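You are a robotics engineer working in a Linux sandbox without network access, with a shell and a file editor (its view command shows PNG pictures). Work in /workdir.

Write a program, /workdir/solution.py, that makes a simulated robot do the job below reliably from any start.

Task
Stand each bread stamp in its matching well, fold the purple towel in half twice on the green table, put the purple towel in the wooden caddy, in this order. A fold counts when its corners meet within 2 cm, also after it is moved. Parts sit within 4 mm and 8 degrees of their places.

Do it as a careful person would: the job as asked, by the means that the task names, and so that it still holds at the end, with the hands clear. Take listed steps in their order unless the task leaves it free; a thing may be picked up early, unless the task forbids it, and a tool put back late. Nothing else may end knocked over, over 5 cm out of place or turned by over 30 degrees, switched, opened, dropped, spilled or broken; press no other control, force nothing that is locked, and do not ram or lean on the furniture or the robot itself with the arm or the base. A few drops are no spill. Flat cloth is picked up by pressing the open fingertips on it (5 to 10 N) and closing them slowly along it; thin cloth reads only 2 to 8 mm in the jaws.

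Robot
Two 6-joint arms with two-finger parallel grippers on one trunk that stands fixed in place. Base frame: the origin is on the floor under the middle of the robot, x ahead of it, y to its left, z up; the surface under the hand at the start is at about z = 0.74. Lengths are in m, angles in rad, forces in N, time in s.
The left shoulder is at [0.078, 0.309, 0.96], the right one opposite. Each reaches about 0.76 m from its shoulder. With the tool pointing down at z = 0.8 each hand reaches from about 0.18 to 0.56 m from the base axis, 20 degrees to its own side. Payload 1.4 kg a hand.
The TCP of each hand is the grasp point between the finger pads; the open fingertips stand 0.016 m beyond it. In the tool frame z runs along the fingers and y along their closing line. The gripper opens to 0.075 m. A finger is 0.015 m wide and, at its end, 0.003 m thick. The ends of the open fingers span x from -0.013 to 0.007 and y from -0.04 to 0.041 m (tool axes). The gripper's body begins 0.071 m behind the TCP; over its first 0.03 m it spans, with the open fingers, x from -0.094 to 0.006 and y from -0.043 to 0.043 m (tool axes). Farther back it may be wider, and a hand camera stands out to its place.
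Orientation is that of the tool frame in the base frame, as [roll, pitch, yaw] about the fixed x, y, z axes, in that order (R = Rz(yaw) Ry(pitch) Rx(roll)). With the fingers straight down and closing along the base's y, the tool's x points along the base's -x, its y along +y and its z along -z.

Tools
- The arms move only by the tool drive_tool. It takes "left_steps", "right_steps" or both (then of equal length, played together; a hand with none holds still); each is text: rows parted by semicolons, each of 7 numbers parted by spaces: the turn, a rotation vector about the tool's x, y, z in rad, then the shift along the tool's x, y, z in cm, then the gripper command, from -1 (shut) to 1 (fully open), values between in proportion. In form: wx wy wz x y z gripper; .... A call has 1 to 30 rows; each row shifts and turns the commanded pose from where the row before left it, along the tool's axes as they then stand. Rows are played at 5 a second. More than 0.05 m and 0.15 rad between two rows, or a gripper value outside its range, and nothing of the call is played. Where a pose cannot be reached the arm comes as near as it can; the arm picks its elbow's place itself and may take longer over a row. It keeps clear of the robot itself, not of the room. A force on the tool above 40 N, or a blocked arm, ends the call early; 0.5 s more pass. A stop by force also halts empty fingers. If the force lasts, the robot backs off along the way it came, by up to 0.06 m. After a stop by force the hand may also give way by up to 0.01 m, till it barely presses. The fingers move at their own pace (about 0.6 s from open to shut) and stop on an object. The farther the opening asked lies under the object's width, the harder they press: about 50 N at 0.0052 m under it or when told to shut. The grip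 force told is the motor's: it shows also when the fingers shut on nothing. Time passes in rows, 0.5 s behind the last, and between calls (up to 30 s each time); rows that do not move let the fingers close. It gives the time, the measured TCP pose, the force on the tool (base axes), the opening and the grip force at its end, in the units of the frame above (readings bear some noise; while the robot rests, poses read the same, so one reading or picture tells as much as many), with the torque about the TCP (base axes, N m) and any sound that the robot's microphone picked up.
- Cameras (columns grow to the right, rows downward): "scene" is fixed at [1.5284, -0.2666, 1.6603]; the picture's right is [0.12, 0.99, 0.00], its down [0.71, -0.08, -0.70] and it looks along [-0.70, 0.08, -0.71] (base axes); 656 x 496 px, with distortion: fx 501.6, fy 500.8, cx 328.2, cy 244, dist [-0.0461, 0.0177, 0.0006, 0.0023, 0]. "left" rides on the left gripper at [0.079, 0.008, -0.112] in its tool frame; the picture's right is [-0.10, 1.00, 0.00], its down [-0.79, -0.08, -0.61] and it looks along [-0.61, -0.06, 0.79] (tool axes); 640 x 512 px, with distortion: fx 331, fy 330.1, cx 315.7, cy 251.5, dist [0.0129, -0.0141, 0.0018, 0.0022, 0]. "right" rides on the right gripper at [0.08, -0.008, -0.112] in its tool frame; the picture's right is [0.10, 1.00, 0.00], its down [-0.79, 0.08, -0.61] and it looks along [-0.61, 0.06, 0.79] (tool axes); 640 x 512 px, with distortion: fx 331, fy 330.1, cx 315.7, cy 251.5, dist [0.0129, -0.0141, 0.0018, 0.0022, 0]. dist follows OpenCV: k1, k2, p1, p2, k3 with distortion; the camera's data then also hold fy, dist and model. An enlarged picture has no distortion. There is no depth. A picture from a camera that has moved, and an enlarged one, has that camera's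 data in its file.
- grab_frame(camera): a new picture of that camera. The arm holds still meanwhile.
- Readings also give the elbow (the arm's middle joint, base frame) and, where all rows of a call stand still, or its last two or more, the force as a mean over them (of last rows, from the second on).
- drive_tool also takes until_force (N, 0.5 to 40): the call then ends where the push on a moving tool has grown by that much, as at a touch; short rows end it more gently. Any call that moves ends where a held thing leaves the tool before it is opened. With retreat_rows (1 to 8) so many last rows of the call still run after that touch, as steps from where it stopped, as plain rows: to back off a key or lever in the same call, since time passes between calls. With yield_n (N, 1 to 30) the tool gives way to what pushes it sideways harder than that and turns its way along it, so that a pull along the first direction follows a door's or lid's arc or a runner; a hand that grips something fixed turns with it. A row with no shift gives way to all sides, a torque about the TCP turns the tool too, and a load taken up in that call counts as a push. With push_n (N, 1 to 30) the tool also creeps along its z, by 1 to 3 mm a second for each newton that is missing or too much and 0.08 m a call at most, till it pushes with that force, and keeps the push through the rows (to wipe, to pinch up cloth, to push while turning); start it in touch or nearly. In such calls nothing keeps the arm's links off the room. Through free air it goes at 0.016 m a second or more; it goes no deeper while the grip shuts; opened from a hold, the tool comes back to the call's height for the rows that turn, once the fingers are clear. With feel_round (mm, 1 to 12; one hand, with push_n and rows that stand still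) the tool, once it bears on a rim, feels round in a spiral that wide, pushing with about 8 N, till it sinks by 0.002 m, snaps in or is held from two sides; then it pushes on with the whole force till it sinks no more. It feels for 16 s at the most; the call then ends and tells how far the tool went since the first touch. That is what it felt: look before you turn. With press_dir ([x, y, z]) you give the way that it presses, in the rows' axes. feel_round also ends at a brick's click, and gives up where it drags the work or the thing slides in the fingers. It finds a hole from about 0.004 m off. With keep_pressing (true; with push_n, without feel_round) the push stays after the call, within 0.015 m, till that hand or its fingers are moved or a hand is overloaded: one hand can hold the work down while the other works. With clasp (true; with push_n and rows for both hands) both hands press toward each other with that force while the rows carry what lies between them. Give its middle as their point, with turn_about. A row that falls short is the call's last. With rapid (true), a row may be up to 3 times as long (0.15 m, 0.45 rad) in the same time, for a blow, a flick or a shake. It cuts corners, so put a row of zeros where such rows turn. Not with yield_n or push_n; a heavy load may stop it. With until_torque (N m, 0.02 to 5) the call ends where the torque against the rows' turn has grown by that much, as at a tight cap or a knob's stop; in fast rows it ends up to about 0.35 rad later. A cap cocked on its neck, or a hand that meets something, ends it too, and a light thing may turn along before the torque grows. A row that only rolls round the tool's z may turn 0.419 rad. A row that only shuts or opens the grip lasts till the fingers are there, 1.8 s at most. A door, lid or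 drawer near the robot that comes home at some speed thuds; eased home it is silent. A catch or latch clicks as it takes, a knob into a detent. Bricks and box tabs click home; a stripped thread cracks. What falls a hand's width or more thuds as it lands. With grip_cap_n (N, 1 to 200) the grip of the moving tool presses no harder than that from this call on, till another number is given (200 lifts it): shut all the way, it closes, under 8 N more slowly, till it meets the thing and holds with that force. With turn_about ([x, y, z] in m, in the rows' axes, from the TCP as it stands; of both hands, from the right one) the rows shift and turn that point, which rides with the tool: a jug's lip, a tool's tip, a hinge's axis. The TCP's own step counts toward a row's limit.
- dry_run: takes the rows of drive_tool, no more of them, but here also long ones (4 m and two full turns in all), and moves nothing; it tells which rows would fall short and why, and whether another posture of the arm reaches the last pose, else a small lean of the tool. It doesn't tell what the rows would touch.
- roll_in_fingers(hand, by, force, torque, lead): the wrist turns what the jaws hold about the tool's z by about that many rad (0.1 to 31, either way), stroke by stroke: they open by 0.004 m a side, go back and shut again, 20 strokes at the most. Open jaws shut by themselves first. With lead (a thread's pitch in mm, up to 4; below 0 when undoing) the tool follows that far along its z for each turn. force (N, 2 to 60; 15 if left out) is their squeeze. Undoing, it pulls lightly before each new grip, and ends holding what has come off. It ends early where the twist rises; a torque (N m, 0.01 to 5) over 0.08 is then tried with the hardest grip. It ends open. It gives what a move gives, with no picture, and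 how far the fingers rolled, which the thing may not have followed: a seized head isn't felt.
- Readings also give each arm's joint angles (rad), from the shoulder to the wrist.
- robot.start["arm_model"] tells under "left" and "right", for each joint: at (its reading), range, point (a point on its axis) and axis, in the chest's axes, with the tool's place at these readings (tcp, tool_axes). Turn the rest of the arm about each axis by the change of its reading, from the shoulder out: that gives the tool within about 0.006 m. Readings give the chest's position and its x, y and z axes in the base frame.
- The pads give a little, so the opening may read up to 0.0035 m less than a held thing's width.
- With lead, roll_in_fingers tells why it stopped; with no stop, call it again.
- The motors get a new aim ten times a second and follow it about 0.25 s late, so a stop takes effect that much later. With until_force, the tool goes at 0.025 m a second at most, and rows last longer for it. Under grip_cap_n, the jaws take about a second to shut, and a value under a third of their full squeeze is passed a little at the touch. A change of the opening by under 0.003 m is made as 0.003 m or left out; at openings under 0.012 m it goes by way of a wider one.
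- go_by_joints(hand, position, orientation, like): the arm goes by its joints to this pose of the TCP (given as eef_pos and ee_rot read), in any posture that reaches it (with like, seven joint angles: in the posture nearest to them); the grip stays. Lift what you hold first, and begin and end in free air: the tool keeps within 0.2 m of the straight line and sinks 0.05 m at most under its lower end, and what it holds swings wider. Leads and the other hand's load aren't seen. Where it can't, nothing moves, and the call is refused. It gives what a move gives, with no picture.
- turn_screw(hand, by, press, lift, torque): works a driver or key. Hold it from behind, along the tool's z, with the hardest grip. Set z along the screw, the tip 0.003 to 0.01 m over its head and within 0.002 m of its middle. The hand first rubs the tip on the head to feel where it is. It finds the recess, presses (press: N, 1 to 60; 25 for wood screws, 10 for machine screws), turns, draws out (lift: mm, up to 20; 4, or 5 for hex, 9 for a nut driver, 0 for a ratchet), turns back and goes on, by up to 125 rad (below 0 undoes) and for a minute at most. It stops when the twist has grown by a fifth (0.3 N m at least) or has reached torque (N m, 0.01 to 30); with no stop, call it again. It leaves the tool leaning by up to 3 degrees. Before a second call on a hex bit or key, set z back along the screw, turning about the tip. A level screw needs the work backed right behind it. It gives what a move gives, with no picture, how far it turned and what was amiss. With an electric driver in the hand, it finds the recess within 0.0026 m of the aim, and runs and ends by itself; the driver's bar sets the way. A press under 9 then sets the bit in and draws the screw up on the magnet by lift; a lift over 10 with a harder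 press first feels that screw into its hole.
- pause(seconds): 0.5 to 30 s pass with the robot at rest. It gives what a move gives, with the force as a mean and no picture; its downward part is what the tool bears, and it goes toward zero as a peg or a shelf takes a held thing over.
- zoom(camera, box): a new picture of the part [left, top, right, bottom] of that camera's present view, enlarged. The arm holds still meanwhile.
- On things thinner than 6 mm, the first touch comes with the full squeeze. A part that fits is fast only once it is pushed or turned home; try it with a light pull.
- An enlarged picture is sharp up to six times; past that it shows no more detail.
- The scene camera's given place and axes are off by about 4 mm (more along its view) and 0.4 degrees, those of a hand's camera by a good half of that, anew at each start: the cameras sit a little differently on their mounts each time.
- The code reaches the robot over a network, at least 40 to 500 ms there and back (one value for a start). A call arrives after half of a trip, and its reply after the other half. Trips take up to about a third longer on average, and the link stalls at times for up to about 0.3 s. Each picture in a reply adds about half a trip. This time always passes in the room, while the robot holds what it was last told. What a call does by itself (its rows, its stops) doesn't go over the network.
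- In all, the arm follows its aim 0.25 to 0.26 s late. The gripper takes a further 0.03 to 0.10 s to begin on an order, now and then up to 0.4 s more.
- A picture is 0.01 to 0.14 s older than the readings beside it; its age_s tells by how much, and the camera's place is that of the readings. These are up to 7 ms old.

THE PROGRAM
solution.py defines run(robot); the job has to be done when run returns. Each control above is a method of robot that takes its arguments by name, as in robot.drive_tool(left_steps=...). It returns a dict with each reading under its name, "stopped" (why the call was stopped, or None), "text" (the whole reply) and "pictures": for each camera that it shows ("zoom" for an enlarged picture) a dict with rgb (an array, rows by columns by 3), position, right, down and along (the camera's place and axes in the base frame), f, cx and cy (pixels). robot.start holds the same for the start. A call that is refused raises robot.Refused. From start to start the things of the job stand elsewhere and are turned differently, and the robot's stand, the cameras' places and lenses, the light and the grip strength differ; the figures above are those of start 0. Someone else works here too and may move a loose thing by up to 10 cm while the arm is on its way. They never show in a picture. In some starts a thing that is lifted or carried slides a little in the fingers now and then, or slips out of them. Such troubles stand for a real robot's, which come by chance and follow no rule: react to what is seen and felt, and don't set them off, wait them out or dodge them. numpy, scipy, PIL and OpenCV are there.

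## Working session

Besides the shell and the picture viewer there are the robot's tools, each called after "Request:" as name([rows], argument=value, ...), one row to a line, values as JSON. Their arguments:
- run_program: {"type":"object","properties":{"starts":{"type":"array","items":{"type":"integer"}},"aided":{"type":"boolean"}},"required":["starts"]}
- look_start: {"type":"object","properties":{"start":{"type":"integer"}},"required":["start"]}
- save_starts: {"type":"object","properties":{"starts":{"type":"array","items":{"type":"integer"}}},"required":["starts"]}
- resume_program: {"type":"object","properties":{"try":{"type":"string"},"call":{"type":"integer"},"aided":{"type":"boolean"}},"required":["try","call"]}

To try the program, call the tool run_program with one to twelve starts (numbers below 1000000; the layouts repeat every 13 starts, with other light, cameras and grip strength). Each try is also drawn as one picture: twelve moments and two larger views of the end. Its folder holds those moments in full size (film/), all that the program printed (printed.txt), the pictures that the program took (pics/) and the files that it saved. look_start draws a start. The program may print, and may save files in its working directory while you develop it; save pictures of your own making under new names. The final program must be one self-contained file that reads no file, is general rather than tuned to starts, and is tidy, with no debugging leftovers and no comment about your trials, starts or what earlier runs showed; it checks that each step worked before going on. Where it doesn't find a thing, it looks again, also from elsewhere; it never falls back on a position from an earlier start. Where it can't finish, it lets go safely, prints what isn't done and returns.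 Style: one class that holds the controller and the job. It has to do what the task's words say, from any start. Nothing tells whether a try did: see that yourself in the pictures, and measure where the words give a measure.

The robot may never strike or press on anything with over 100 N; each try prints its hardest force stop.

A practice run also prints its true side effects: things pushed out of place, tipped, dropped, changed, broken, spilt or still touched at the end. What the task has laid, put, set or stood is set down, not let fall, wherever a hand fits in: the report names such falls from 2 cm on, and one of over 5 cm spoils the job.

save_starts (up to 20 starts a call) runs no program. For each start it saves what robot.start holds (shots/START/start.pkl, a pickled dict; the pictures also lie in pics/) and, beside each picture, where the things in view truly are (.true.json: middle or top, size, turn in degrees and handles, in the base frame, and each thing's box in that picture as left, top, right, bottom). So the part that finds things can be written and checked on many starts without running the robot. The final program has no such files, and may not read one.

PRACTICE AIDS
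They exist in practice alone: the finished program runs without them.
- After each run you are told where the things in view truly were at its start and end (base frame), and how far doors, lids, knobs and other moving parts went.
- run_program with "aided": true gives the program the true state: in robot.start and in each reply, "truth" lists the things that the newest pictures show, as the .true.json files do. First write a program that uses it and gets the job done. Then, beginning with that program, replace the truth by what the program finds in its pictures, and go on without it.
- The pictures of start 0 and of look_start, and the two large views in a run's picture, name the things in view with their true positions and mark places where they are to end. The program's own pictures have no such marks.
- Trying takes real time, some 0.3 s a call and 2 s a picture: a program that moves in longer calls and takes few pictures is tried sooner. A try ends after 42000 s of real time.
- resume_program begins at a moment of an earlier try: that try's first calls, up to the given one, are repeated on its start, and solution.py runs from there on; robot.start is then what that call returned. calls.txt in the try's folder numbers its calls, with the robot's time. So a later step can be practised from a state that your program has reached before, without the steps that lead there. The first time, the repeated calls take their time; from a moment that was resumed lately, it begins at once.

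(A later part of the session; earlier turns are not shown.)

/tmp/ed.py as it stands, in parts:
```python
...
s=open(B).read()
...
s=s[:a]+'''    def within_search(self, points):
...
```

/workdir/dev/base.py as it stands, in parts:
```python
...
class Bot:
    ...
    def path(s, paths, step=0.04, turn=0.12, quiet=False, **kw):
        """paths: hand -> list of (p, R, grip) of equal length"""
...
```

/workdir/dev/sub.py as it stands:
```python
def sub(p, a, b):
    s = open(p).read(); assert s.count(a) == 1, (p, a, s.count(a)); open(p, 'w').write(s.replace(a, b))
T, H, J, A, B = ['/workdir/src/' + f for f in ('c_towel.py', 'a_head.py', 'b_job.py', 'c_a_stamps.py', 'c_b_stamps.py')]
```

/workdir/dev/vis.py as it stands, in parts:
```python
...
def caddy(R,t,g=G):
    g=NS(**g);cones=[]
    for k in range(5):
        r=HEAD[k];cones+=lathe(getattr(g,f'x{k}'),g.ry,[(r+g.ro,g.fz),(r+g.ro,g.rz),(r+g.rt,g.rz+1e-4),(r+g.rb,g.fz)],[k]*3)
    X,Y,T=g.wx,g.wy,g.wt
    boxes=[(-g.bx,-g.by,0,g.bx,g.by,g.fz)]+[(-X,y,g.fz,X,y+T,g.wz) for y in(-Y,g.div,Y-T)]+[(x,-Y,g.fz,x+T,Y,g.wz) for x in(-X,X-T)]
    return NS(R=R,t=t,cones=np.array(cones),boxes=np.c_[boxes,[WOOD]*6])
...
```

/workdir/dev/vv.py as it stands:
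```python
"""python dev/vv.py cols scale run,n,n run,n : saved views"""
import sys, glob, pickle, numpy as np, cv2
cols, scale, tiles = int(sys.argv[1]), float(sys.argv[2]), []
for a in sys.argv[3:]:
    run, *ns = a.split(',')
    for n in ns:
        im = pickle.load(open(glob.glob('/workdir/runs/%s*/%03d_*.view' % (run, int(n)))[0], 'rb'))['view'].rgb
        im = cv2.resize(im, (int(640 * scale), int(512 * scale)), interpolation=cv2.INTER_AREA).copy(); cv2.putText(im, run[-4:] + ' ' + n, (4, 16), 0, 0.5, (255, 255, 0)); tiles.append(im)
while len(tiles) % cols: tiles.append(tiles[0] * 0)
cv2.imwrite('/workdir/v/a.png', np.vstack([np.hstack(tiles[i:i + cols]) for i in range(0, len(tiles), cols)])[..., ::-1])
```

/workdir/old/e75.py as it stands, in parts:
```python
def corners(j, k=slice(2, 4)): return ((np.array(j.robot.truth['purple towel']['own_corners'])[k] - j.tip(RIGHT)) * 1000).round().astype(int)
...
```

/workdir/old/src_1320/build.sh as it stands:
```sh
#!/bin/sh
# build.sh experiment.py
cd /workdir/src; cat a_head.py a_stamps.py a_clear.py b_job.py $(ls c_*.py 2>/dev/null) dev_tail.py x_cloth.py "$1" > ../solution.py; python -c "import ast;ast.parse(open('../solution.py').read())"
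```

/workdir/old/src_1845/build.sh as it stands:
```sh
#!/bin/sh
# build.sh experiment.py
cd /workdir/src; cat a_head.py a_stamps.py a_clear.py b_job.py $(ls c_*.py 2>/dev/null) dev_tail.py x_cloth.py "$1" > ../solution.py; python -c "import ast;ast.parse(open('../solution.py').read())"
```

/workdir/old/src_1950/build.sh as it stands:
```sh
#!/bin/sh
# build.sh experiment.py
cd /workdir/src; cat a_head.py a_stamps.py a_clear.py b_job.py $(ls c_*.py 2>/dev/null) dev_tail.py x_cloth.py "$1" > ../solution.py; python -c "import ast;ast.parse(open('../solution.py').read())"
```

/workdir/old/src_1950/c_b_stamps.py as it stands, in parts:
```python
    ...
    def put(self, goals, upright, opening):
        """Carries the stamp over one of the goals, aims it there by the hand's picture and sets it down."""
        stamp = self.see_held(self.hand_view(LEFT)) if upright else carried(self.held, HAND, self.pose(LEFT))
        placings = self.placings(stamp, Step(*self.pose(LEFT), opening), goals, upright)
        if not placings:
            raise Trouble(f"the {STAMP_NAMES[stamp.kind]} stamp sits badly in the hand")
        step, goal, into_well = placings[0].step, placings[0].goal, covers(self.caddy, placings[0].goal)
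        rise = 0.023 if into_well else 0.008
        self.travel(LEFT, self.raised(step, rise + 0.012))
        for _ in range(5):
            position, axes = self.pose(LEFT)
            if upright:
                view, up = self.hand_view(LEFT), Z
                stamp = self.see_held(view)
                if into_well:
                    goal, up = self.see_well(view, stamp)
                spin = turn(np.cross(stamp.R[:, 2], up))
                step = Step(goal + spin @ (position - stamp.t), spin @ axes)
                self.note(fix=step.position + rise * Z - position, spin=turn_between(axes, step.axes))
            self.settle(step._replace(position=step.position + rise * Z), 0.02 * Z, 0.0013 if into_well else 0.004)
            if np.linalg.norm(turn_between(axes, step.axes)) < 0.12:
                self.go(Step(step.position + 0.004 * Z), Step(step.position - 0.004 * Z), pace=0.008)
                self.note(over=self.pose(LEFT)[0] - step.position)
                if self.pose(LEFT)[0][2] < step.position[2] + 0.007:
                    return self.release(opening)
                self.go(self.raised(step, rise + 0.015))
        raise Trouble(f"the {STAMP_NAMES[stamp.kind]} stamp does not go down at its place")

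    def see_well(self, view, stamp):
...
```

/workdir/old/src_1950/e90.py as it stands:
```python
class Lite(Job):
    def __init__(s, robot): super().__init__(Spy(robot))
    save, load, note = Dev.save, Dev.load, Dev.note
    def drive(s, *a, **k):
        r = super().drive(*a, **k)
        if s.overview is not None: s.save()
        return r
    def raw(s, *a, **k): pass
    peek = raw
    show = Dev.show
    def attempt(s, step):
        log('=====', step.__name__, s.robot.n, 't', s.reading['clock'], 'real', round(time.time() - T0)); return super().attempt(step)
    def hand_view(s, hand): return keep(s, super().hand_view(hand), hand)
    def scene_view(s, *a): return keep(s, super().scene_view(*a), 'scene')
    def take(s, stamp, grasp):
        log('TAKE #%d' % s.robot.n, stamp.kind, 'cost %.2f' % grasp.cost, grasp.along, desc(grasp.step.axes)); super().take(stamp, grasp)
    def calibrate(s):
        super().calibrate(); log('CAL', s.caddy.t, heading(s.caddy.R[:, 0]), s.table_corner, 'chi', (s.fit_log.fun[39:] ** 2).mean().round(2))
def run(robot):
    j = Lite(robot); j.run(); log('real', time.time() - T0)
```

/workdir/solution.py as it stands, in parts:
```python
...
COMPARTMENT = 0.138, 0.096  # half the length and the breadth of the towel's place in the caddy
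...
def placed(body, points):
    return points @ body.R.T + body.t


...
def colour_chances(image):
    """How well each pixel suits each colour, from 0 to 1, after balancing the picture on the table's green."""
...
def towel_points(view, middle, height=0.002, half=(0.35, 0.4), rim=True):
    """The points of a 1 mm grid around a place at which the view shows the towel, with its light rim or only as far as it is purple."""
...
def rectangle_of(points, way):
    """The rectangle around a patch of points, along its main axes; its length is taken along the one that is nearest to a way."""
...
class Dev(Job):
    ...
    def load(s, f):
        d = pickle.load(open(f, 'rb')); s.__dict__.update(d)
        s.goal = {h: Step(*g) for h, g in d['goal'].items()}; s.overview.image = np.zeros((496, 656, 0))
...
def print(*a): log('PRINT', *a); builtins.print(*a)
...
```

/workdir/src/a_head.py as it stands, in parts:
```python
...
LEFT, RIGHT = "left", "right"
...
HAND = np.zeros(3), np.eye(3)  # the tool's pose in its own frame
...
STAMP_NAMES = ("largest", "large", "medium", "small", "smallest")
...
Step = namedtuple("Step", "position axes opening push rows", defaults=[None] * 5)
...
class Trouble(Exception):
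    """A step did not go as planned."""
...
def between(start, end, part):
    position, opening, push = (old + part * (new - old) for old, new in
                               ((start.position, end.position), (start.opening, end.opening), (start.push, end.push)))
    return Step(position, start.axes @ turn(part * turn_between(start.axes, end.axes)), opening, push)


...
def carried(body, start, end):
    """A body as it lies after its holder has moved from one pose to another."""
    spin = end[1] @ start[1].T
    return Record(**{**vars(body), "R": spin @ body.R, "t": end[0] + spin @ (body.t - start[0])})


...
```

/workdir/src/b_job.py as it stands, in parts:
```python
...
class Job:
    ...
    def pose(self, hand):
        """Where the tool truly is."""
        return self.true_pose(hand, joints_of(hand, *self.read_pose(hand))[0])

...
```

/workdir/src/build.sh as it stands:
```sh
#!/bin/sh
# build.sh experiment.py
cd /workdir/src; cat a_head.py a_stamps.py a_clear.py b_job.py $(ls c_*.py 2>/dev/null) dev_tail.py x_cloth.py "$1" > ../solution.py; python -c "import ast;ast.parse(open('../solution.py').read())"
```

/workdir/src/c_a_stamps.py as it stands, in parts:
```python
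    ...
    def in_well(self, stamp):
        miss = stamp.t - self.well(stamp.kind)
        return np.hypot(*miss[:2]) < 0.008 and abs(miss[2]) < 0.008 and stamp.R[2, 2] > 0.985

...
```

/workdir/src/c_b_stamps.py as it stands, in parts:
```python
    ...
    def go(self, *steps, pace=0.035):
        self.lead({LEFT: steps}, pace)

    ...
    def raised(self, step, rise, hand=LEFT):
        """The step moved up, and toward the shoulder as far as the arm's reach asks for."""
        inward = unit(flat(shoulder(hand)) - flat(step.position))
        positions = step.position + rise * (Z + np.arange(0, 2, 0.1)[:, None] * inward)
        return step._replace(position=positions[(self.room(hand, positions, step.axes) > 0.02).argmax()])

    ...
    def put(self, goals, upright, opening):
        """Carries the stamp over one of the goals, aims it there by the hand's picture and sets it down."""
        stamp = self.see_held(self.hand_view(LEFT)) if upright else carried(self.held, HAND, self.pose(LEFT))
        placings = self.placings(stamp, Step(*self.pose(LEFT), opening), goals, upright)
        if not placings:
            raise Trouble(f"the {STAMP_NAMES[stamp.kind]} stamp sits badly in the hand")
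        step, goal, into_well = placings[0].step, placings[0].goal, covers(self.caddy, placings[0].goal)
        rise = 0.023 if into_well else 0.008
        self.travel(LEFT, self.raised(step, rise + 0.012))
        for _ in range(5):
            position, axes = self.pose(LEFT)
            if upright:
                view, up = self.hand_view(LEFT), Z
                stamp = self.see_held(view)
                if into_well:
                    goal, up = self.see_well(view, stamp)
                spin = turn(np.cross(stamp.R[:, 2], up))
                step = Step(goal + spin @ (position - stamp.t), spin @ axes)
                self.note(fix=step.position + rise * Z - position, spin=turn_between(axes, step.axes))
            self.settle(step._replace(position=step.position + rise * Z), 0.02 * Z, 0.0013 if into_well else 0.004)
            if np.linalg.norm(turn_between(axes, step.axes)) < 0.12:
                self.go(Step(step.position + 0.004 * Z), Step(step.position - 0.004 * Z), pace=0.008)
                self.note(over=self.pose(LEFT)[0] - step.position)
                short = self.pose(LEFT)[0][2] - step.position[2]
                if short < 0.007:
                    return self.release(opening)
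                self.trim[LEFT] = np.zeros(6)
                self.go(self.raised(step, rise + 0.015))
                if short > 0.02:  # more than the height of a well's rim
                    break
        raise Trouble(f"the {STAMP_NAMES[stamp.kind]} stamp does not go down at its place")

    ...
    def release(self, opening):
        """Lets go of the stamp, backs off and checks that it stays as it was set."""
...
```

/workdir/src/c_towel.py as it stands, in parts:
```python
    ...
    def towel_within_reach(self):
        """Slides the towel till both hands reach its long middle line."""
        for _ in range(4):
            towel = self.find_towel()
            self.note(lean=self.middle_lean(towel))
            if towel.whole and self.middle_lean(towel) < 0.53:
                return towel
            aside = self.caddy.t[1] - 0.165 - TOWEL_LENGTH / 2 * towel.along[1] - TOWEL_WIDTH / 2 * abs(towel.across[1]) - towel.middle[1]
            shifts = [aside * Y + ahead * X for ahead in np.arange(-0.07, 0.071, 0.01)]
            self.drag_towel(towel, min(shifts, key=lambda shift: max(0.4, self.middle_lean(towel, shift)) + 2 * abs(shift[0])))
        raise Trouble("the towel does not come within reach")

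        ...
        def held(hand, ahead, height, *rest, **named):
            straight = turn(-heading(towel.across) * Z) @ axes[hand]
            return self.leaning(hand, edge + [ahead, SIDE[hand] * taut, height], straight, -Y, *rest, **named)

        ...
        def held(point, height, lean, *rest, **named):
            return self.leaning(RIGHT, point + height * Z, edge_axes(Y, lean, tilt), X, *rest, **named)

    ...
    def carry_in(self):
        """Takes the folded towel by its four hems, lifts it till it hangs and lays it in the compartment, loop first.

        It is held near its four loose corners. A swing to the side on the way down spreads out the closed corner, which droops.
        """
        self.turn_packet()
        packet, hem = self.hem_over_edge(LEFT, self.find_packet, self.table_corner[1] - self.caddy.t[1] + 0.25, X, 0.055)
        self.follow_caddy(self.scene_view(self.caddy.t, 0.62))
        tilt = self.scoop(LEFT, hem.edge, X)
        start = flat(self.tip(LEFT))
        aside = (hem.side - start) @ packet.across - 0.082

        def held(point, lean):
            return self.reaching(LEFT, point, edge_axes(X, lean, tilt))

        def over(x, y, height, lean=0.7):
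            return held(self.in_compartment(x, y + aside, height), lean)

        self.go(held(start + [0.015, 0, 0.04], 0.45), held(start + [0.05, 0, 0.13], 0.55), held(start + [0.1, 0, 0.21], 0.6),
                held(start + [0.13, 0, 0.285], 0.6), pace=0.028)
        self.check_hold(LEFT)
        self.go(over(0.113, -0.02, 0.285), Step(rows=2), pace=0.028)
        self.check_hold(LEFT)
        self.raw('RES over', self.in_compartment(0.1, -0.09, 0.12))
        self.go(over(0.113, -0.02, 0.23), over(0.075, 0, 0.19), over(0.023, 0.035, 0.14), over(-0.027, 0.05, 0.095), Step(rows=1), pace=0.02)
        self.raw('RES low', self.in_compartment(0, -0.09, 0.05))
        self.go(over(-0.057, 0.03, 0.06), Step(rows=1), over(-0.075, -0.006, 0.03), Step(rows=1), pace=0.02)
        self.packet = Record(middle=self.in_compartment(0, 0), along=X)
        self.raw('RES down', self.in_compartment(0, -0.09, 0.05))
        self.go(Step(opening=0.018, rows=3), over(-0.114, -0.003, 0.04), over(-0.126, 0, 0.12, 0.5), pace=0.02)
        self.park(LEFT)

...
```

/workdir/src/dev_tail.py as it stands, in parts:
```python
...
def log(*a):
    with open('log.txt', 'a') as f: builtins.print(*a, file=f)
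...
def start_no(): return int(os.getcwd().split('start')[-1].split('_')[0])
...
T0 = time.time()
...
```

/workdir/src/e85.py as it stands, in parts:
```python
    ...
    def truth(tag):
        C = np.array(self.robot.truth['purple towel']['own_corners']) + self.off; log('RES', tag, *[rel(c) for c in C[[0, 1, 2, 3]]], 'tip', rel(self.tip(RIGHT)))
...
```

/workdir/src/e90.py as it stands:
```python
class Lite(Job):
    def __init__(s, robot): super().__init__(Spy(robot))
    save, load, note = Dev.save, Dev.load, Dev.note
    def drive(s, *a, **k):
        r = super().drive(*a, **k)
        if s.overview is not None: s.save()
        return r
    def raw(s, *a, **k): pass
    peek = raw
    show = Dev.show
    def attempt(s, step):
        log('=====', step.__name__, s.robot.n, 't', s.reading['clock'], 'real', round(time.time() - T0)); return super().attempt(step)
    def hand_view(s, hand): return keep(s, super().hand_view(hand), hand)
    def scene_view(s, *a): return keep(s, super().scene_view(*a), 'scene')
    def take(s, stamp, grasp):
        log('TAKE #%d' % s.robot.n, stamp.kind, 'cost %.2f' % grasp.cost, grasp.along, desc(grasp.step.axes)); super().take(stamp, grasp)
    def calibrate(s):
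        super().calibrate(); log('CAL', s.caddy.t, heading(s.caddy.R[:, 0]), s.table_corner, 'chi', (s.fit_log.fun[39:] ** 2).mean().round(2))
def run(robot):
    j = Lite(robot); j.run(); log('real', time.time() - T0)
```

Request:
resume_program(try="195_start1055", call=199, aided=true)

```text
start 1055: the program ran to its end; ended at 412 s after 10 calls; force stops 0; side effects: none; picture: runs/201_start1055/film.png
truly, at the start (base frame, m): wooden caddy middle [0.47, 0.19, 0.755], turned 90.0 degrees; smallest bread stamp middle [0.493, 0.374, 0.796], turned -91.0 degrees; small bread stamp middle [0.628, 0.4, 0.796], turned 91.0 degrees; medium bread stamp middle [0.335, 0.413, 0.796], turned -56.0 degrees; large bread stamp middle [0.475, 0.545, 0.759], turned 2.0 degrees; largest bread stamp middle [0.557, 0.398, 0.796], turned 91.0 degrees; purple towel middle [0.407, -0.353, 0.736], its own corners [[0.596, -0.141, 0.741], [0.281, -0.103, 0.742], [0.254, -0.528, 0.69], [0.537, -0.535, 0.675]], 93% lying open; green table top [0.67, 0.07, 0.74], turned 90.0 degrees; wooden caddy top [0.47, 0.154, 0.748], turned 90.0 degrees; stamp board middle [0.493, 0.397, 0.745], turned 91.0 degrees
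truly, at the end (base frame, m): wooden caddy middle [0.47, 0.19, 0.755], turned 90.0 degrees; smallest bread stamp middle [0.586, 0.291, 0.794], turned -61.0 degrees; small bread stamp middle [0.54, 0.292, 0.794], turned 53.0 degrees; medium bread stamp middle [0.488, 0.291, 0.794], turned -105.0 degrees; large bread stamp middle [0.431, 0.29, 0.794], turned -13.0 degrees; largest bread stamp middle [0.367, 0.29, 0.794], turned 28.0 degrees; purple towel middle [0.459, 0.152, 0.753], its own corners [[0.348, 0.08, 0.749], [0.349, 0.069, 0.751], [0.353, 0.079, 0.753], [0.357, 0.077, 0.754]], 26% lying open; green table top [0.67, 0.07, 0.74], turned 90.0 degrees; wooden caddy top [0.47, 0.154, 0.748], turned 90.0 degrees; stamp board middle [0.493, 0.397, 0.745], turned 91.0 degrees
```

Request:
resume_program(try="195_start1055", call=199, aided=true)

```text
start 1055: the program ran to its end; ended at 413 s after 10 calls; force stops 0; side effects: none; picture: runs/202_start1055/film.png
truly, at the start (base frame, m): wooden caddy middle [0.47, 0.19, 0.755], turned 90.0 degrees; smallest bread stamp middle [0.493, 0.374, 0.796], turned -91.0 degrees; small bread stamp middle [0.628, 0.4, 0.796], turned 91.0 degrees; medium bread stamp middle [0.335, 0.413, 0.796], turned -56.0 degrees; large bread stamp middle [0.475, 0.545, 0.759], turned 2.0 degrees; largest bread stamp middle [0.557, 0.398, 0.796], turned 91.0 degrees; purple towel middle [0.407, -0.353, 0.736], its own corners [[0.596, -0.141, 0.741], [0.281, -0.103, 0.742], [0.254, -0.528, 0.69], [0.537, -0.535, 0.675]], 93% lying open; green table top [0.67, 0.07, 0.74], turned 90.0 degrees; wooden caddy top [0.47, 0.154, 0.748], turned 90.0 degrees; stamp board middle [0.493, 0.397, 0.745],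 turned 91.0 degrees
truly, at the end (base frame, m): wooden caddy middle [0.47, 0.19, 0.755], turned 90.0 degrees; smallest bread stamp middle [0.586, 0.291, 0.794], turned -61.0 degrees; small bread stamp middle [0.54, 0.292, 0.794], turned 53.0 degrees; medium bread stamp middle [0.488, 0.291, 0.794], turned -105.0 degrees; large bread stamp middle [0.431, 0.29, 0.794], turned -13.0 degrees; largest bread stamp middle [0.367, 0.29, 0.794], turned 28.0 degrees; purple towel middle [0.461, 0.155, 0.753], its own corners [[0.357, 0.075, 0.749], [0.358, 0.068, 0.751], [0.354, 0.077, 0.752], [0.357, 0.076, 0.754]], 26% lying open; green table top [0.67, 0.07, 0.74], turned 90.0 degrees; wooden caddy top [0.47, 0.154, 0.748], turned 90.0 degrees; stamp board middle [0.493, 0.397, 0.745], turned 91.0 degrees
```

```bash
cd /workdir; A=""; for d in $(ls -dtr runs/* | tail -3); do grep "RES\|TRIAL\|real" $d/log.txt; A="$A ${d#runs/},$(ls $d/*.view | tail -1 | xargs basename | cut -c1-3)"; done; cd dev; python vv.py 3 1.0 $A
```

```text
TRIAL dx=-0.01,dy=0.012
RES out tip [-127  -29  120] mid [-4  1 14] [-113  -64    9] [-106  -84   17] [-107  -71   23] [-105  -72   25] max 23 w 0.0182
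real 185.98902130126953
TRIAL dx=-0.01,dy=0.012,e=0.013
RES out tip [-139  -29  119] mid [-12  -3  13] [-123  -75    9] [-122  -86   11] [-118  -76   13] [-114  -78   14] max 12 w 0.0182
real 188.03105330467224
TRIAL e=0.013
RES out tip [-139  -29  119] mid [-10   0  13] [-114  -80    9] [-113  -87   11] [-117  -78   12] [-114  -79   14] max 10 w 0.0182
real 200.68362879753113
```

View /workdir/v/a.png

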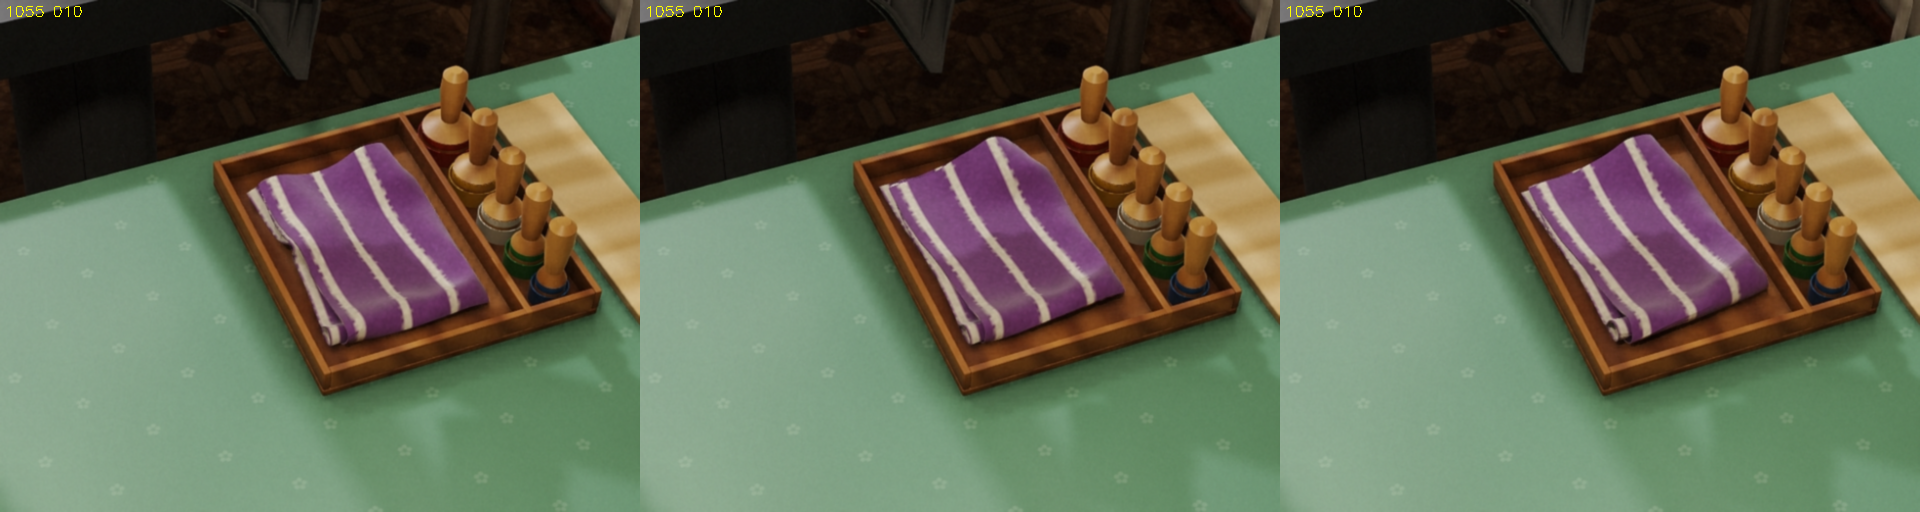

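```bash
cd /workdir; grep -h "jut" runs/18[3-9]*/log.txt runs/19[0-5]*/log.txt | sed 's/  */ /g; s/ note #[0-9]* //' | cut -c1-110; cat > dev/c3.py <<'E'
import sys, pickle, glob
sys.path.insert(0, '/workdir')
from solution import *
for r in ('198', '200', '201', '202'):
    d = pickle.load(open(sorted(glob.glob('/workdir/runs/%s_*/*.view' % r))[-1], 'rb')); v = d['view']; v.image = np.float32(v.rgb); v.chance = colour_chances(v.image)
    goal = placed(d['caddy'], np.array([0, -0.036, 0])); packet = rectangle_of(towel_points(v, goal, 0.016), X)
    sides = np.array([packet.length * packet.along, packet.breadth * packet.across])
    print(r, packet.middle - goal, (abs((packet.middle - goal) @ d['caddy'].R) + abs(sides @ d['caddy'].R).sum(0) / 2)[:2] - COMPARTMENT)
E
python dev/c3.py
```

```text
length 0.2291 breadth 0.1609 miss [ 0.0083 -0.0007 0. ] angle -0.0198 jut [-0.0136 -0.0125]
length 0.2276 breadth 0.1611 miss [-0.0113 0.0032 0. ] angle -0.0207 jut [-0.0113 -0.0099]
length 0.2367 breadth 0.1641 miss [-0.0009 0.0018 -0. ] angle -0.0141 jut [-0.0176 -0.0105]
length 0.2323 breadth 0.1652 miss [-0.0076 -0.0036 0. ] angle 0.0702 jut [-0.0087 -0.0019]
length 0.2295 breadth 0.1609 miss [0.0023 0.0049 0. ] angle 0.013 jut [-0.02 -0.0092]
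length 0.2271 breadth 0.1603 miss [-0.0031 -0.0004 0. ] angle 0.0352 jut [-0.0186 -0.0116]
length 0.2296 breadth 0.164 miss [ 0.0041 -0.0021 0. ] angle -0.0373 jut [-0.0161 -0.0076]
length 0.2282 breadth 0.1579 miss [-0.0047 -0.0017 0. ] angle -0.0584 jut [-0.0148 -0.0089]
length 0.2407 breadth 0.1667 miss [ 0.0002 -0.0026 0. ] angle 0.1053 jut [-0.0093 0.0022]
length 0.2259 breadth 0.1602 miss [-0.0189 0.0084 0. ] angle 0.0127 jut [-0.0051 -0.0062]
length 0.2263 breadth 0.1609 miss [-0.0049 -0.0034 0. ] angle -0.0263 jut [-0.0179 -0.0092]
length 0.2257 breadth 0.1545 miss [ 0.0065 -0.0096 0. ] angle 0.0011 jut [-0.0186 -0.0091]
length 0.2378 breadth 0.1604 miss [-0.0065 0.0035 0. ] angle 0.0144 jut [-0.0115 -0.0105]
length 0.23 breadth 0.1619 miss [0.0006 0.0008 0. ] angle 0.0096 jut [-0.0216 -0.0131]
length 0.2304 breadth 0.1614 miss [-0.0038 0.0056 0. ] angle 0.0187 jut [-0.0176 -0.0076]
length 0.2357 breadth 0.165 miss [-0.0119 0.0038 0. ] angle -0.1134 jut [0.0003 0.003 ]
length 0.2323 breadth 0.1622 miss [-0.0029 0.002 0. ] angle 0.0519 jut [-0.0149 -0.007 ]
length 0.2251 breadth 0.1586 miss [ 0.0067 -0.003 0. ] angle -0.0439 jut [-0.0154 -0.0088]
length 0.2273 breadth 0.1608 miss [-0.0026 -0.0042 0. ] angle 0.0043 jut [-0.0213 -0.0109]
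length 0.236 breadth 0.1668 miss [0. 0.0003 0. ] angle -0.0027 jut [-0.0197 -0.0119]
length 0.2351 breadth 0.1553 miss [ 0.0012 -0.0021 0. ] angle 0.0677 jut [-0.0143 -0.0084]
length 0.2329 breadth 0.1619 miss [0.0064 0.0006 0. ] angle -0.0446 jut [-0.0117 -0.0093]
length 0.2251 breadth 0.1585 miss [-0.0003 0.0026 0. ] angle -0.0383 jut [-0.0221 -0.0099]
length 0.2307 breadth 0.1615 miss [ 0.0038 -0.0008 0. ] angle 0.036 jut [-0.016 -0.0104]
length 0.2434 breadth 0.1634 miss [0.0087 0.0041 0. ] angle 0.0178 jut [-0.0061 -0.0081]
length 0.2372 breadth 0.162 miss [-0.0058 0.0038 -0. ] angle 0.0765 jut [-0.0079 -0.0023]
length 0.2542 breadth 0.1883 miss [ 0.0282 -0.0014 0. ] angle -0.3209 jut [0.0404 0.0346]
length 0.2459 breadth 0.1786 miss [ 0.0046 -0.0019 0. ] angle -0.0072 jut [-0.0097 -0.004 ]
length 0.2266 breadth 0.1603 miss [-0.007 0.0086 0. ] angle -0.0092 jut [-0.017 -0.0062]
length 0.252 breadth 0.1714 miss [-0.0125 0.0001 0. ] angle -0.1208 jut [0.0099 0.0043]
length 0.2515 breadth 0.1683 miss [-0.0072 -0.0008 0. ] angle 0.0463 jut [-0.0013 -0.0052]
length 0.2299 breadth 0.1688 miss [0.001 0.0071 0. ] angle 0.036 jut [-0.0191 -0.0004]
length 0.233 breadth 0.161 miss [0.0046 0.0034 0. ] angle -0.0006 jut [-0.0168 -0.012 ]
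length 0.2267 breadth 0.16 miss [ 0.0082 -0.0038 0. ] angle -0.0594 jut [-0.012 -0.0055]
length 0.2265 breadth 0.1602 miss [ 0.0061 -0.0044 0. ] angle -0.0096 jut [-0.0179 -0.0104]
length 0.2237 breadth 0.1704 miss [-0.0049 0.0005 0. ] angle -0.0428 jut [-0.0177 -0.0055]
length 0.2305 breadth 0.1638 miss [ 0.001 -0.0005 0. ] angle 0.0057 jut [-0.0213 -0.0129]
length 0.2383 breadth 0.1652 miss [-0.0058 0.0031 0. ] angle 0.0362 jut [-0.0102 -0.0059]
length 0.2323 breadth 0.1651 miss [ 0.0054 -0.005 0. ] angle 0.0121 jut [-0.0154 -0.007 ]
length 0.2257 breadth 0.166 miss [ 0.0047 -0.0017 0. ] angle 0.0248 jut [-0.0184 -0.0086]
length 0.2309 breadth 0.1624 miss [-0.0209 0.0092 0. ] angle 0.1362 jut [0.0083 0.0093]
length 0.2353 breadth 0.165 miss [-0.0153 0.008 0. ] angle 0.0927 jut [0.0021 0.0049]
198 [-0.001  -0.0028  0.    ] [-0.0178 -0.0085]
200 [-0.0044  0.0012  0.    ] [-0.0185 -0.0146]
201 [-0.0148 -0.0016  0.    ] [-0.0001 -0.0083]
202 [-0.0161  0.0018  0.    ] [-0.0029 -0.0111]
```

```bash
cd /workdir; python - <<'E'
exec(open('/workdir/dev/sub.py').read())
sub(T, '''        self.go(over(0.113, -0.02, 0.285), Step(rows=2), pace=0.028)
''', '''        self.go(over(0.113, -0.02, 0.285), Step(rows=7), pace=0.028)  # till it stops swinging
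''')
sub(T, '''        self.go(over(-0.057, 0.03, 0.06), Step(rows=1), over(-0.075, -0.006, 0.03), Step(rows=1), pace=0.02)
''', '''        self.go(over(-0.062, 0.03, 0.06), Step(rows=1), over(-0.084, -0.005, 0.03), Step(rows=1), pace=0.02)
''')
sub(T, '''over(-0.114, -0.003, 0.04), over(-0.126, 0, 0.12, 0.5)''', '''over(-0.123, -0.002, 0.042), over(-0.135, 0, 0.12, 0.5)''')
sub(T, '''        It is held near its four loose corners. A swing to the side on the way down spreads out the closed corner, which droops.
''', '''        It is held near its four loose corners. A swing to the side on the way down spreads out the closed corner, which droops,
        and a last pull leaves no slack that could part the layers.
''')
E
sh src/build.sh e98.py; printf 'dx=-0.01,dy=0.012,e=0.009,ey=0.001,wait=7\ne=0.009,ey=0.001,wait=7\na=0\n' > trials.txt
```

```text
(no output)
```

Request:
resume_program(try="195_start1055", call=199, aided=true)

```text
start 1055: the program ran to its end; ended at 413 s after 10 calls; force stops 0; side effects: none; picture: runs/203_start1055/film.png
truly, at the start (base frame, m): wooden caddy middle [0.47, 0.19, 0.755], turned 90.0 degrees; smallest bread stamp middle [0.493, 0.374, 0.796], turned -91.0 degrees; small bread stamp middle [0.628, 0.4, 0.796], turned 91.0 degrees; medium bread stamp middle [0.335, 0.413, 0.796], turned -56.0 degrees; large bread stamp middle [0.475, 0.545, 0.759], turned 2.0 degrees; largest bread stamp middle [0.557, 0.398, 0.796], turned 91.0 degrees; purple towel middle [0.407, -0.353, 0.736], its own corners [[0.596, -0.141, 0.741], [0.281, -0.103, 0.742], [0.254, -0.528, 0.69], [0.537, -0.535, 0.675]], 93% lying open; green table top [0.67, 0.07, 0.74], turned 90.0 degrees; wooden caddy top [0.47,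 0.154, 0.748], turned 90.0 degrees; stamp board middle [0.493, 0.397, 0.745], turned 91.0 degrees
truly, at the end (base frame, m): wooden caddy middle [0.47, 0.19, 0.755], turned 90.0 degrees; smallest bread stamp middle [0.586, 0.291, 0.794], turned -61.0 degrees; small bread stamp middle [0.54, 0.292, 0.794], turned 53.0 degrees; medium bread stamp middle [0.488, 0.291, 0.794], turned -105.0 degrees; large bread stamp middle [0.431, 0.29, 0.794], turned -13.0 degrees; largest bread stamp middle [0.367, 0.29, 0.794], turned 28.0 degrees; purple towel middle [0.463, 0.154, 0.752], its own corners [[0.356, 0.077, 0.749], [0.353, 0.071, 0.751], [0.359, 0.079, 0.752], [0.359, 0.079, 0.755]], 26% lying open; green table top [0.67, 0.07, 0.74], turned 90.0 degrees; wooden caddy top [0.47, 0.154, 0.748], turned 90.0 degrees; stamp board middle [0.493, 0.397, 0.745], turned 91.0 degrees
```

Request:
resume_program(try="195_start1055", call=199, aided=true)

```text
start 1055: the program ran to its end; ended at 414 s after 10 calls; force stops 0; side effects: none; picture: runs/204_start1055/film.png
truly, at the start (base frame, m): wooden caddy middle [0.47, 0.19, 0.755], turned 90.0 degrees; smallest bread stamp middle [0.493, 0.374, 0.796], turned -91.0 degrees; small bread stamp middle [0.628, 0.4, 0.796], turned 91.0 degrees; medium bread stamp middle [0.335, 0.413, 0.796], turned -56.0 degrees; large bread stamp middle [0.475, 0.545, 0.759], turned 2.0 degrees; largest bread stamp middle [0.557, 0.398, 0.796], turned 91.0 degrees; purple towel middle [0.407, -0.353, 0.736], its own corners [[0.596, -0.141, 0.741], [0.281, -0.103, 0.742], [0.254, -0.528, 0.69], [0.537, -0.535, 0.675]], 93% lying open; green table top [0.67, 0.07, 0.74], turned 90.0 degrees; wooden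 caddy top [0.47, 0.154, 0.748], turned 90.0 degrees; stamp board middle [0.493, 0.397, 0.745], turned 91.0 degrees
truly, at the end (base frame, m): wooden caddy middle [0.47, 0.19, 0.755], turned 90.0 degrees; smallest bread stamp middle [0.586, 0.291, 0.794], turned -61.0 degrees; small bread stamp middle [0.54, 0.292, 0.794], turned 53.0 degrees; medium bread stamp middle [0.488, 0.291, 0.794], turned -105.0 degrees; large bread stamp middle [0.431, 0.29, 0.794], turned -13.0 degrees; largest bread stamp middle [0.367, 0.29, 0.794], turned 28.0 degrees; purple towel middle [0.466, 0.153, 0.753], its own corners [[0.358, 0.077, 0.749], [0.357, 0.07, 0.751], [0.357, 0.08, 0.752], [0.36, 0.079, 0.754]], 25% lying open; green table top [0.67, 0.07, 0.74], turned 90.0 degrees; wooden caddy top [0.47, 0.154, 0.748], turned 90.0 degrees; stamp board middle [0.493, 0.397, 0.745], turned 91.0 degrees
```

```bash
cd /workdir; A=""; for d in $(ls -dtr runs/* | tail -2); do grep "RES\|TRIAL\|real" $d/log.txt; done; grep -B28 -A12 "PRINT Looking" runs/195_start1056/log.txt | cut -c1-150; for r in 1054 1055 1056 1058 1059; do grep -h "cant\|  w \[" runs/195_start$r/log.txt | head -4 | cut -c1-100; done
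```

```text
TRIAL dx=-0.01,dy=0.012,e=0.009,ey=0.001,wait=7
RES out tip [-135  -30  119] mid [-8 -1 12] [-115  -78    9] [-118  -84   11] [-112  -76   12] [-112  -76   15] max 11 w 0.0182
real 205.70967388153076
TRIAL e=0.009,ey=0.001,wait=7
RES out tip [-135  -29  119] mid [-5 -2 13] [-113  -78    9] [-114  -85   11] [-114  -75   12] [-111  -76   14] max 10 w 0.0182
real 224.5607044696808
===== stand_stamps 21 t 48.0 real 162
  note #23 caddy_share 0.9799 moved [ 0.     -0.0002  0.    ] shift [0 0] score 0.9502000212669373
  note #25 caddy 0.9256 count 709 values [0.0026 0.0007 0.0019 0.0012 0.0009 0.0005]
  note #25 kind 0 score 0.8248 seated 0.0 off [0.0021 0.0028 0.0007]
  note #25 kind 4 score 0.9631 seated 0.0 off [0.0028 0.0004 0.0043]
  note #25 kind 3 score 1.5344 seated 0.0 off [-0.0001 -0.0008  0.0039]
  note #25 kind 2 score 0.8444 seated 0.0 off [-0.0019 -0.0013 -0.0029]
  note #25 kind 1 score 1.3673 seated 0.0 off [-0.0003 -0.0005 -0.0043]
TAKE #25 4 cost 0.11 0.066 az -8 tilt 27
  note #25 routes 1 lack -0.006
  note #27 seen 0.7143 count 55 shift [ 0.0012  0.0021 -0.0004] way [-0.0003 -0.0074  1.    ] novel 0.8312000036239624
  note #32 held 0.5326 first 0.5326 count 49
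  note #32 routes 4 lack -0.0043
  note #34 held 0.6641 first 0.6641 count 87
  note #34 caddy 0.8699 count 321 values [ 0.0051  0.0034  0.      0.0001  0.0018 -0.0014]
  note #34 fix [ 0.0023 -0.0029 -0.0119] spin [-0.0081 -0.0242  0.0038]
  note #39 over [ 0.0022 -0.0004  0.0037]
  note #41 caddy 0.9072 count 303 values [ 0.0065  0.0043  0.0029  0.0003  0.0002 -0.0016]
  note #41 left 0.9667 count 87 values [-0.      0.0002 -0.0012  0.0059 -0.0128 -0.0002] well [ 0.0006  0.0005 -0.0012]
TAKE #41 2 cost 0.01 0.066 az -3 tilt 19
  note #41 routes 1 lack -0.006
  note #43 seen 0.8571 count 66 shift [ 0.0002  0.0045 -0.0007] way [ 0.0011 -0.0042  1.    ] novel 0.6855000257492065
  note #49 held 0.6471 first 0.6471 count 77
  note #49 routes 4 lack -0.0002
  note #51 held 0.6903 first 0.6903 count 78
  note #51 caddy 0.7857 count 440 values [ 0.     -0.0027 -0.005   0.      0.0016 -0.0014]
  note #51 fix [ 0.     -0.0019 -0.0142] spin [-0.01    0.0206  0.0029]
  note #56 over [ 0.0047 -0.0002  0.0224]
PRINT Looking again: the medium stamp does not go down at its place.
  note #58 held 0.7543 first 0.2815 count 22
  note #58 routes 4 lack -0.002
  note #60 held 0.8689 first 0.8689 count 106
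  note #60 fix [ 0.0007  0.0008 -0.0125] spin [ 0.0097  0.0568 -0.0031]
  note #62 over [-0.0002  0.0007  0.002 ]
  note #64 left 0.9462 count 88 values [ 0.0022 -0.0005 -0.0002  0.0095 -0.0004 -0.0001] well [-0.0528  0.2323 -0.0062]
  note #67 caddy_share 0.9792 moved [-0.0002 -0.0003  0.    ] shift [0 0] score 0.9404000043869019
  note #69 caddy 0.9032 count 653 values [ 0.0012 -0.0012  0.0015  0.0013  0.0002  0.0001]
  note #69 kind 0 score 0.8248 seated 0.0 off [ 0.0002  0.0026 -0.0017]
  note #69 kind 4 score 0.6164 seated 0.6009 off [-0.0005  0.0002 -0.0006]
  note #69 kind 3 score 1.0621 seated 0.0 off [-0.0005  0.0003  0.003 ]
  note #69 kind 2 score 0.3864 seated 0.0 off [-0.0014 -0.0029 -0.001 ]
  note #146 cant 0 now [-0.     -0.0184]
  note #134 cant 0 now [ 0.002  -0.0241]
  note #151 cant 0 now [-0.0056 -0.0131]
  note #159 cant 0 now [-0.0058 -0.0186]
  note #131 cant 0 now [-0.0033 -0.0152]
```

```bash
cd /workdir/dev; python vv.py 3 1.0 195_start1056,49,51,58; python - <<'E'
import sys, pickle, glob
sys.path.insert(0, '/workdir')
from solution import *
for n in (49, 50, 52, 53, 54, 55, 56, 57, 59):
    f = glob.glob('/workdir/runs/195_start1056/%03d_state.pkl' % n)
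    if f:
        d = pickle.load(open(f[0], 'rb')); print(n, d['goal']['left'][0], 'trim', d['trim']['left'], 'held', d['held'].t, d['held'].R[:, 2])
E
sed -n 50,58p ../runs/195_start1056/calls.txt
```

```text
50 [0.5362 0.343  0.8436] trim [0. 0. 0. 0. 0. 0.] held [0.017  0.0007 0.0582] [-0.3306 -0.0191 -0.9436]
52 [0.537  0.3411 0.8328] trim [0. 0. 0. 0. 0. 0.] held [0.0166 0.0015 0.0582] [-0.3132 -0.018  -0.9495]
53 [0.537  0.3411 0.8328] trim [ 0.0021  0.0101 -0.0062 -0.0033  0.0058  0.0044] held [0.0166 0.0015 0.0582] [-0.3132 -0.018  -0.9495]
54 [0.537  0.3411 0.8328] trim [ 0.0035  0.015  -0.0063 -0.0084  0.006   0.0042] held [0.0166 0.0015 0.0582] [-0.3132 -0.018  -0.9495]
55 [0.537  0.3411 0.8328] trim [ 0.0017  0.0149  0.0008 -0.018   0.0024  0.0031] held [0.0166 0.0015 0.0582] [-0.3132 -0.018  -0.9495]
56 [0.537  0.3411 0.8058] trim [ 0.0017  0.0149  0.0008 -0.018   0.0024  0.0031] held [0.0166 0.0015 0.0582] [-0.3132 -0.018  -0.9495]
57 [0.537  0.3411 0.8478] trim [0. 0. 0. 0. 0. 0.] held [0.0166 0.0015 0.0582] [-0.3132 -0.018  -0.9495]
59 [0.4883 0.5762 0.8418] trim [0. 0. 0. 0. 0. 0.] held [0.0283 0.0005 0.0769] [-0.2949  0.0027 -0.9555]
50 112.1 s drive_tool
51 112.5 s grab_frame
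52 114.8 s drive_tool
53 116.6 s drive_tool
54 118.3 s drive_tool
55 120.0 s drive_tool
56 121.9 s drive_tool
57 123.2 s drive_tool
58 123.7 s grab_frame
```

View /workdir/v/a.png

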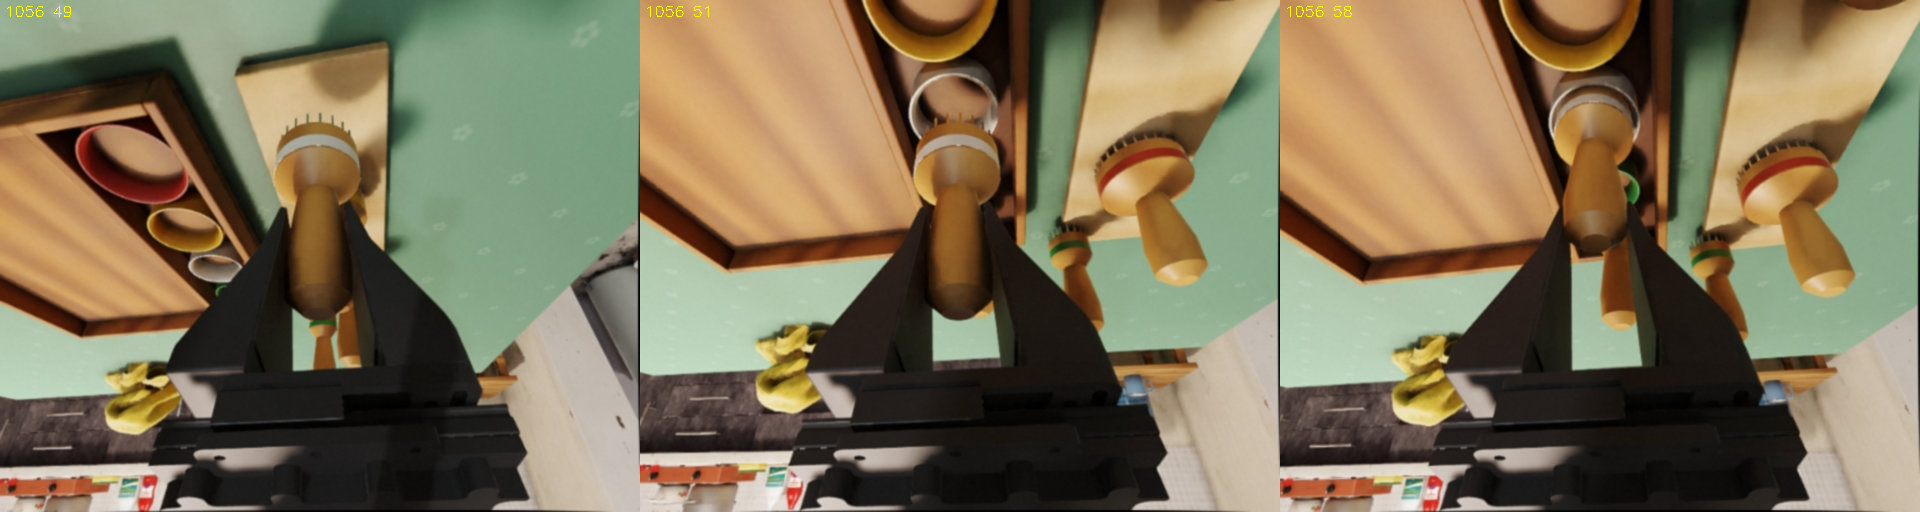

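```bash
cd /workdir; python - <<'E'
exec(open('/workdir/dev/sub.py').read())
sub(B, '''                short = self.pose(LEFT)[0][2] - step.position[2]
                if short < 0.007:
                    return self.release(opening)
                self.trim[LEFT] = np.zeros(6)
                self.go(self.raised(step, rise + 0.015))
                if short > 0.02:  # more than the height of a well's rim
                    break
''', '''                if self.pose(LEFT)[0][2] < step.position[2] + 0.007:
                    return self.release(opening)
                self.trim[LEFT] = np.zeros(6)
                self.go(self.raised(step, rise + 0.015))
''')
sub(B, '''        for _ in range(5):
            position, axes = self.pose(LEFT)
''', '''        for _ in range(4):
            position, axes = self.pose(LEFT)
''')
E
cat > src/e99.py <<'E'
exec(open('/workdir/src/e90.py').read().split('def run')[0])
RNG = np.random.default_rng(start_no()); DROPS = sorted(RNG.choice(7, 3, replace=False)); N = [0]
class Drop(Lite):
    def travel(s, hand, end):
        if s.held is None: return super().travel(hand, end)
        N[0] += 1
        if N[0] - 1 not in DROPS: return super().travel(hand, end)
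        def lead(s, plans, pace):
            steps = plans[hand]; k = int(RNG.integers(max(1, len(steps) - 2), len(steps))); a, b = steps[k - 1], steps[k]
            s.drive({hand: [*steps[:k], between(a, b, RNG.uniform(0.3, 1)), Step(opening=0.04, rows=3)]}, pace)
            log('DROP #%d' % s.robot.n, s.held.kind, (carried(s.held, HAND, s.pose(LEFT)).t - s.caddy.t).round(3))
            raise Trouble('let go for practice')
        Drop.lead = lead
        try: super().travel(hand, end)
        finally: del Drop.lead
    def survey(s):
        super().survey()
        for st in s.stamps.values():
            t = s.robot.truth.get(STAMP_NAMES[st.kind] + ' bread stamp')
            if not s.in_well(st): log('FOUND', st.kind, (placed(st, 0.046 * Z) - s.caddy.t).round(3), 'err', ((placed(st, 0.046 * Z) - t['centre']) * 1000).round(), 'tilt', round(np.degrees(np.arccos(min(1, st.R[2, 2])))), t['tilt'], 'score', round(st.score, 2))
def run(robot):
    j = Drop(robot); j.attempt(j.calibrate); log('RESULT', j.attempt(j.stand_stamps)); log('real', time.time() - T0)
E
sh src/build.sh e99.py
```

```text
(no output)
```

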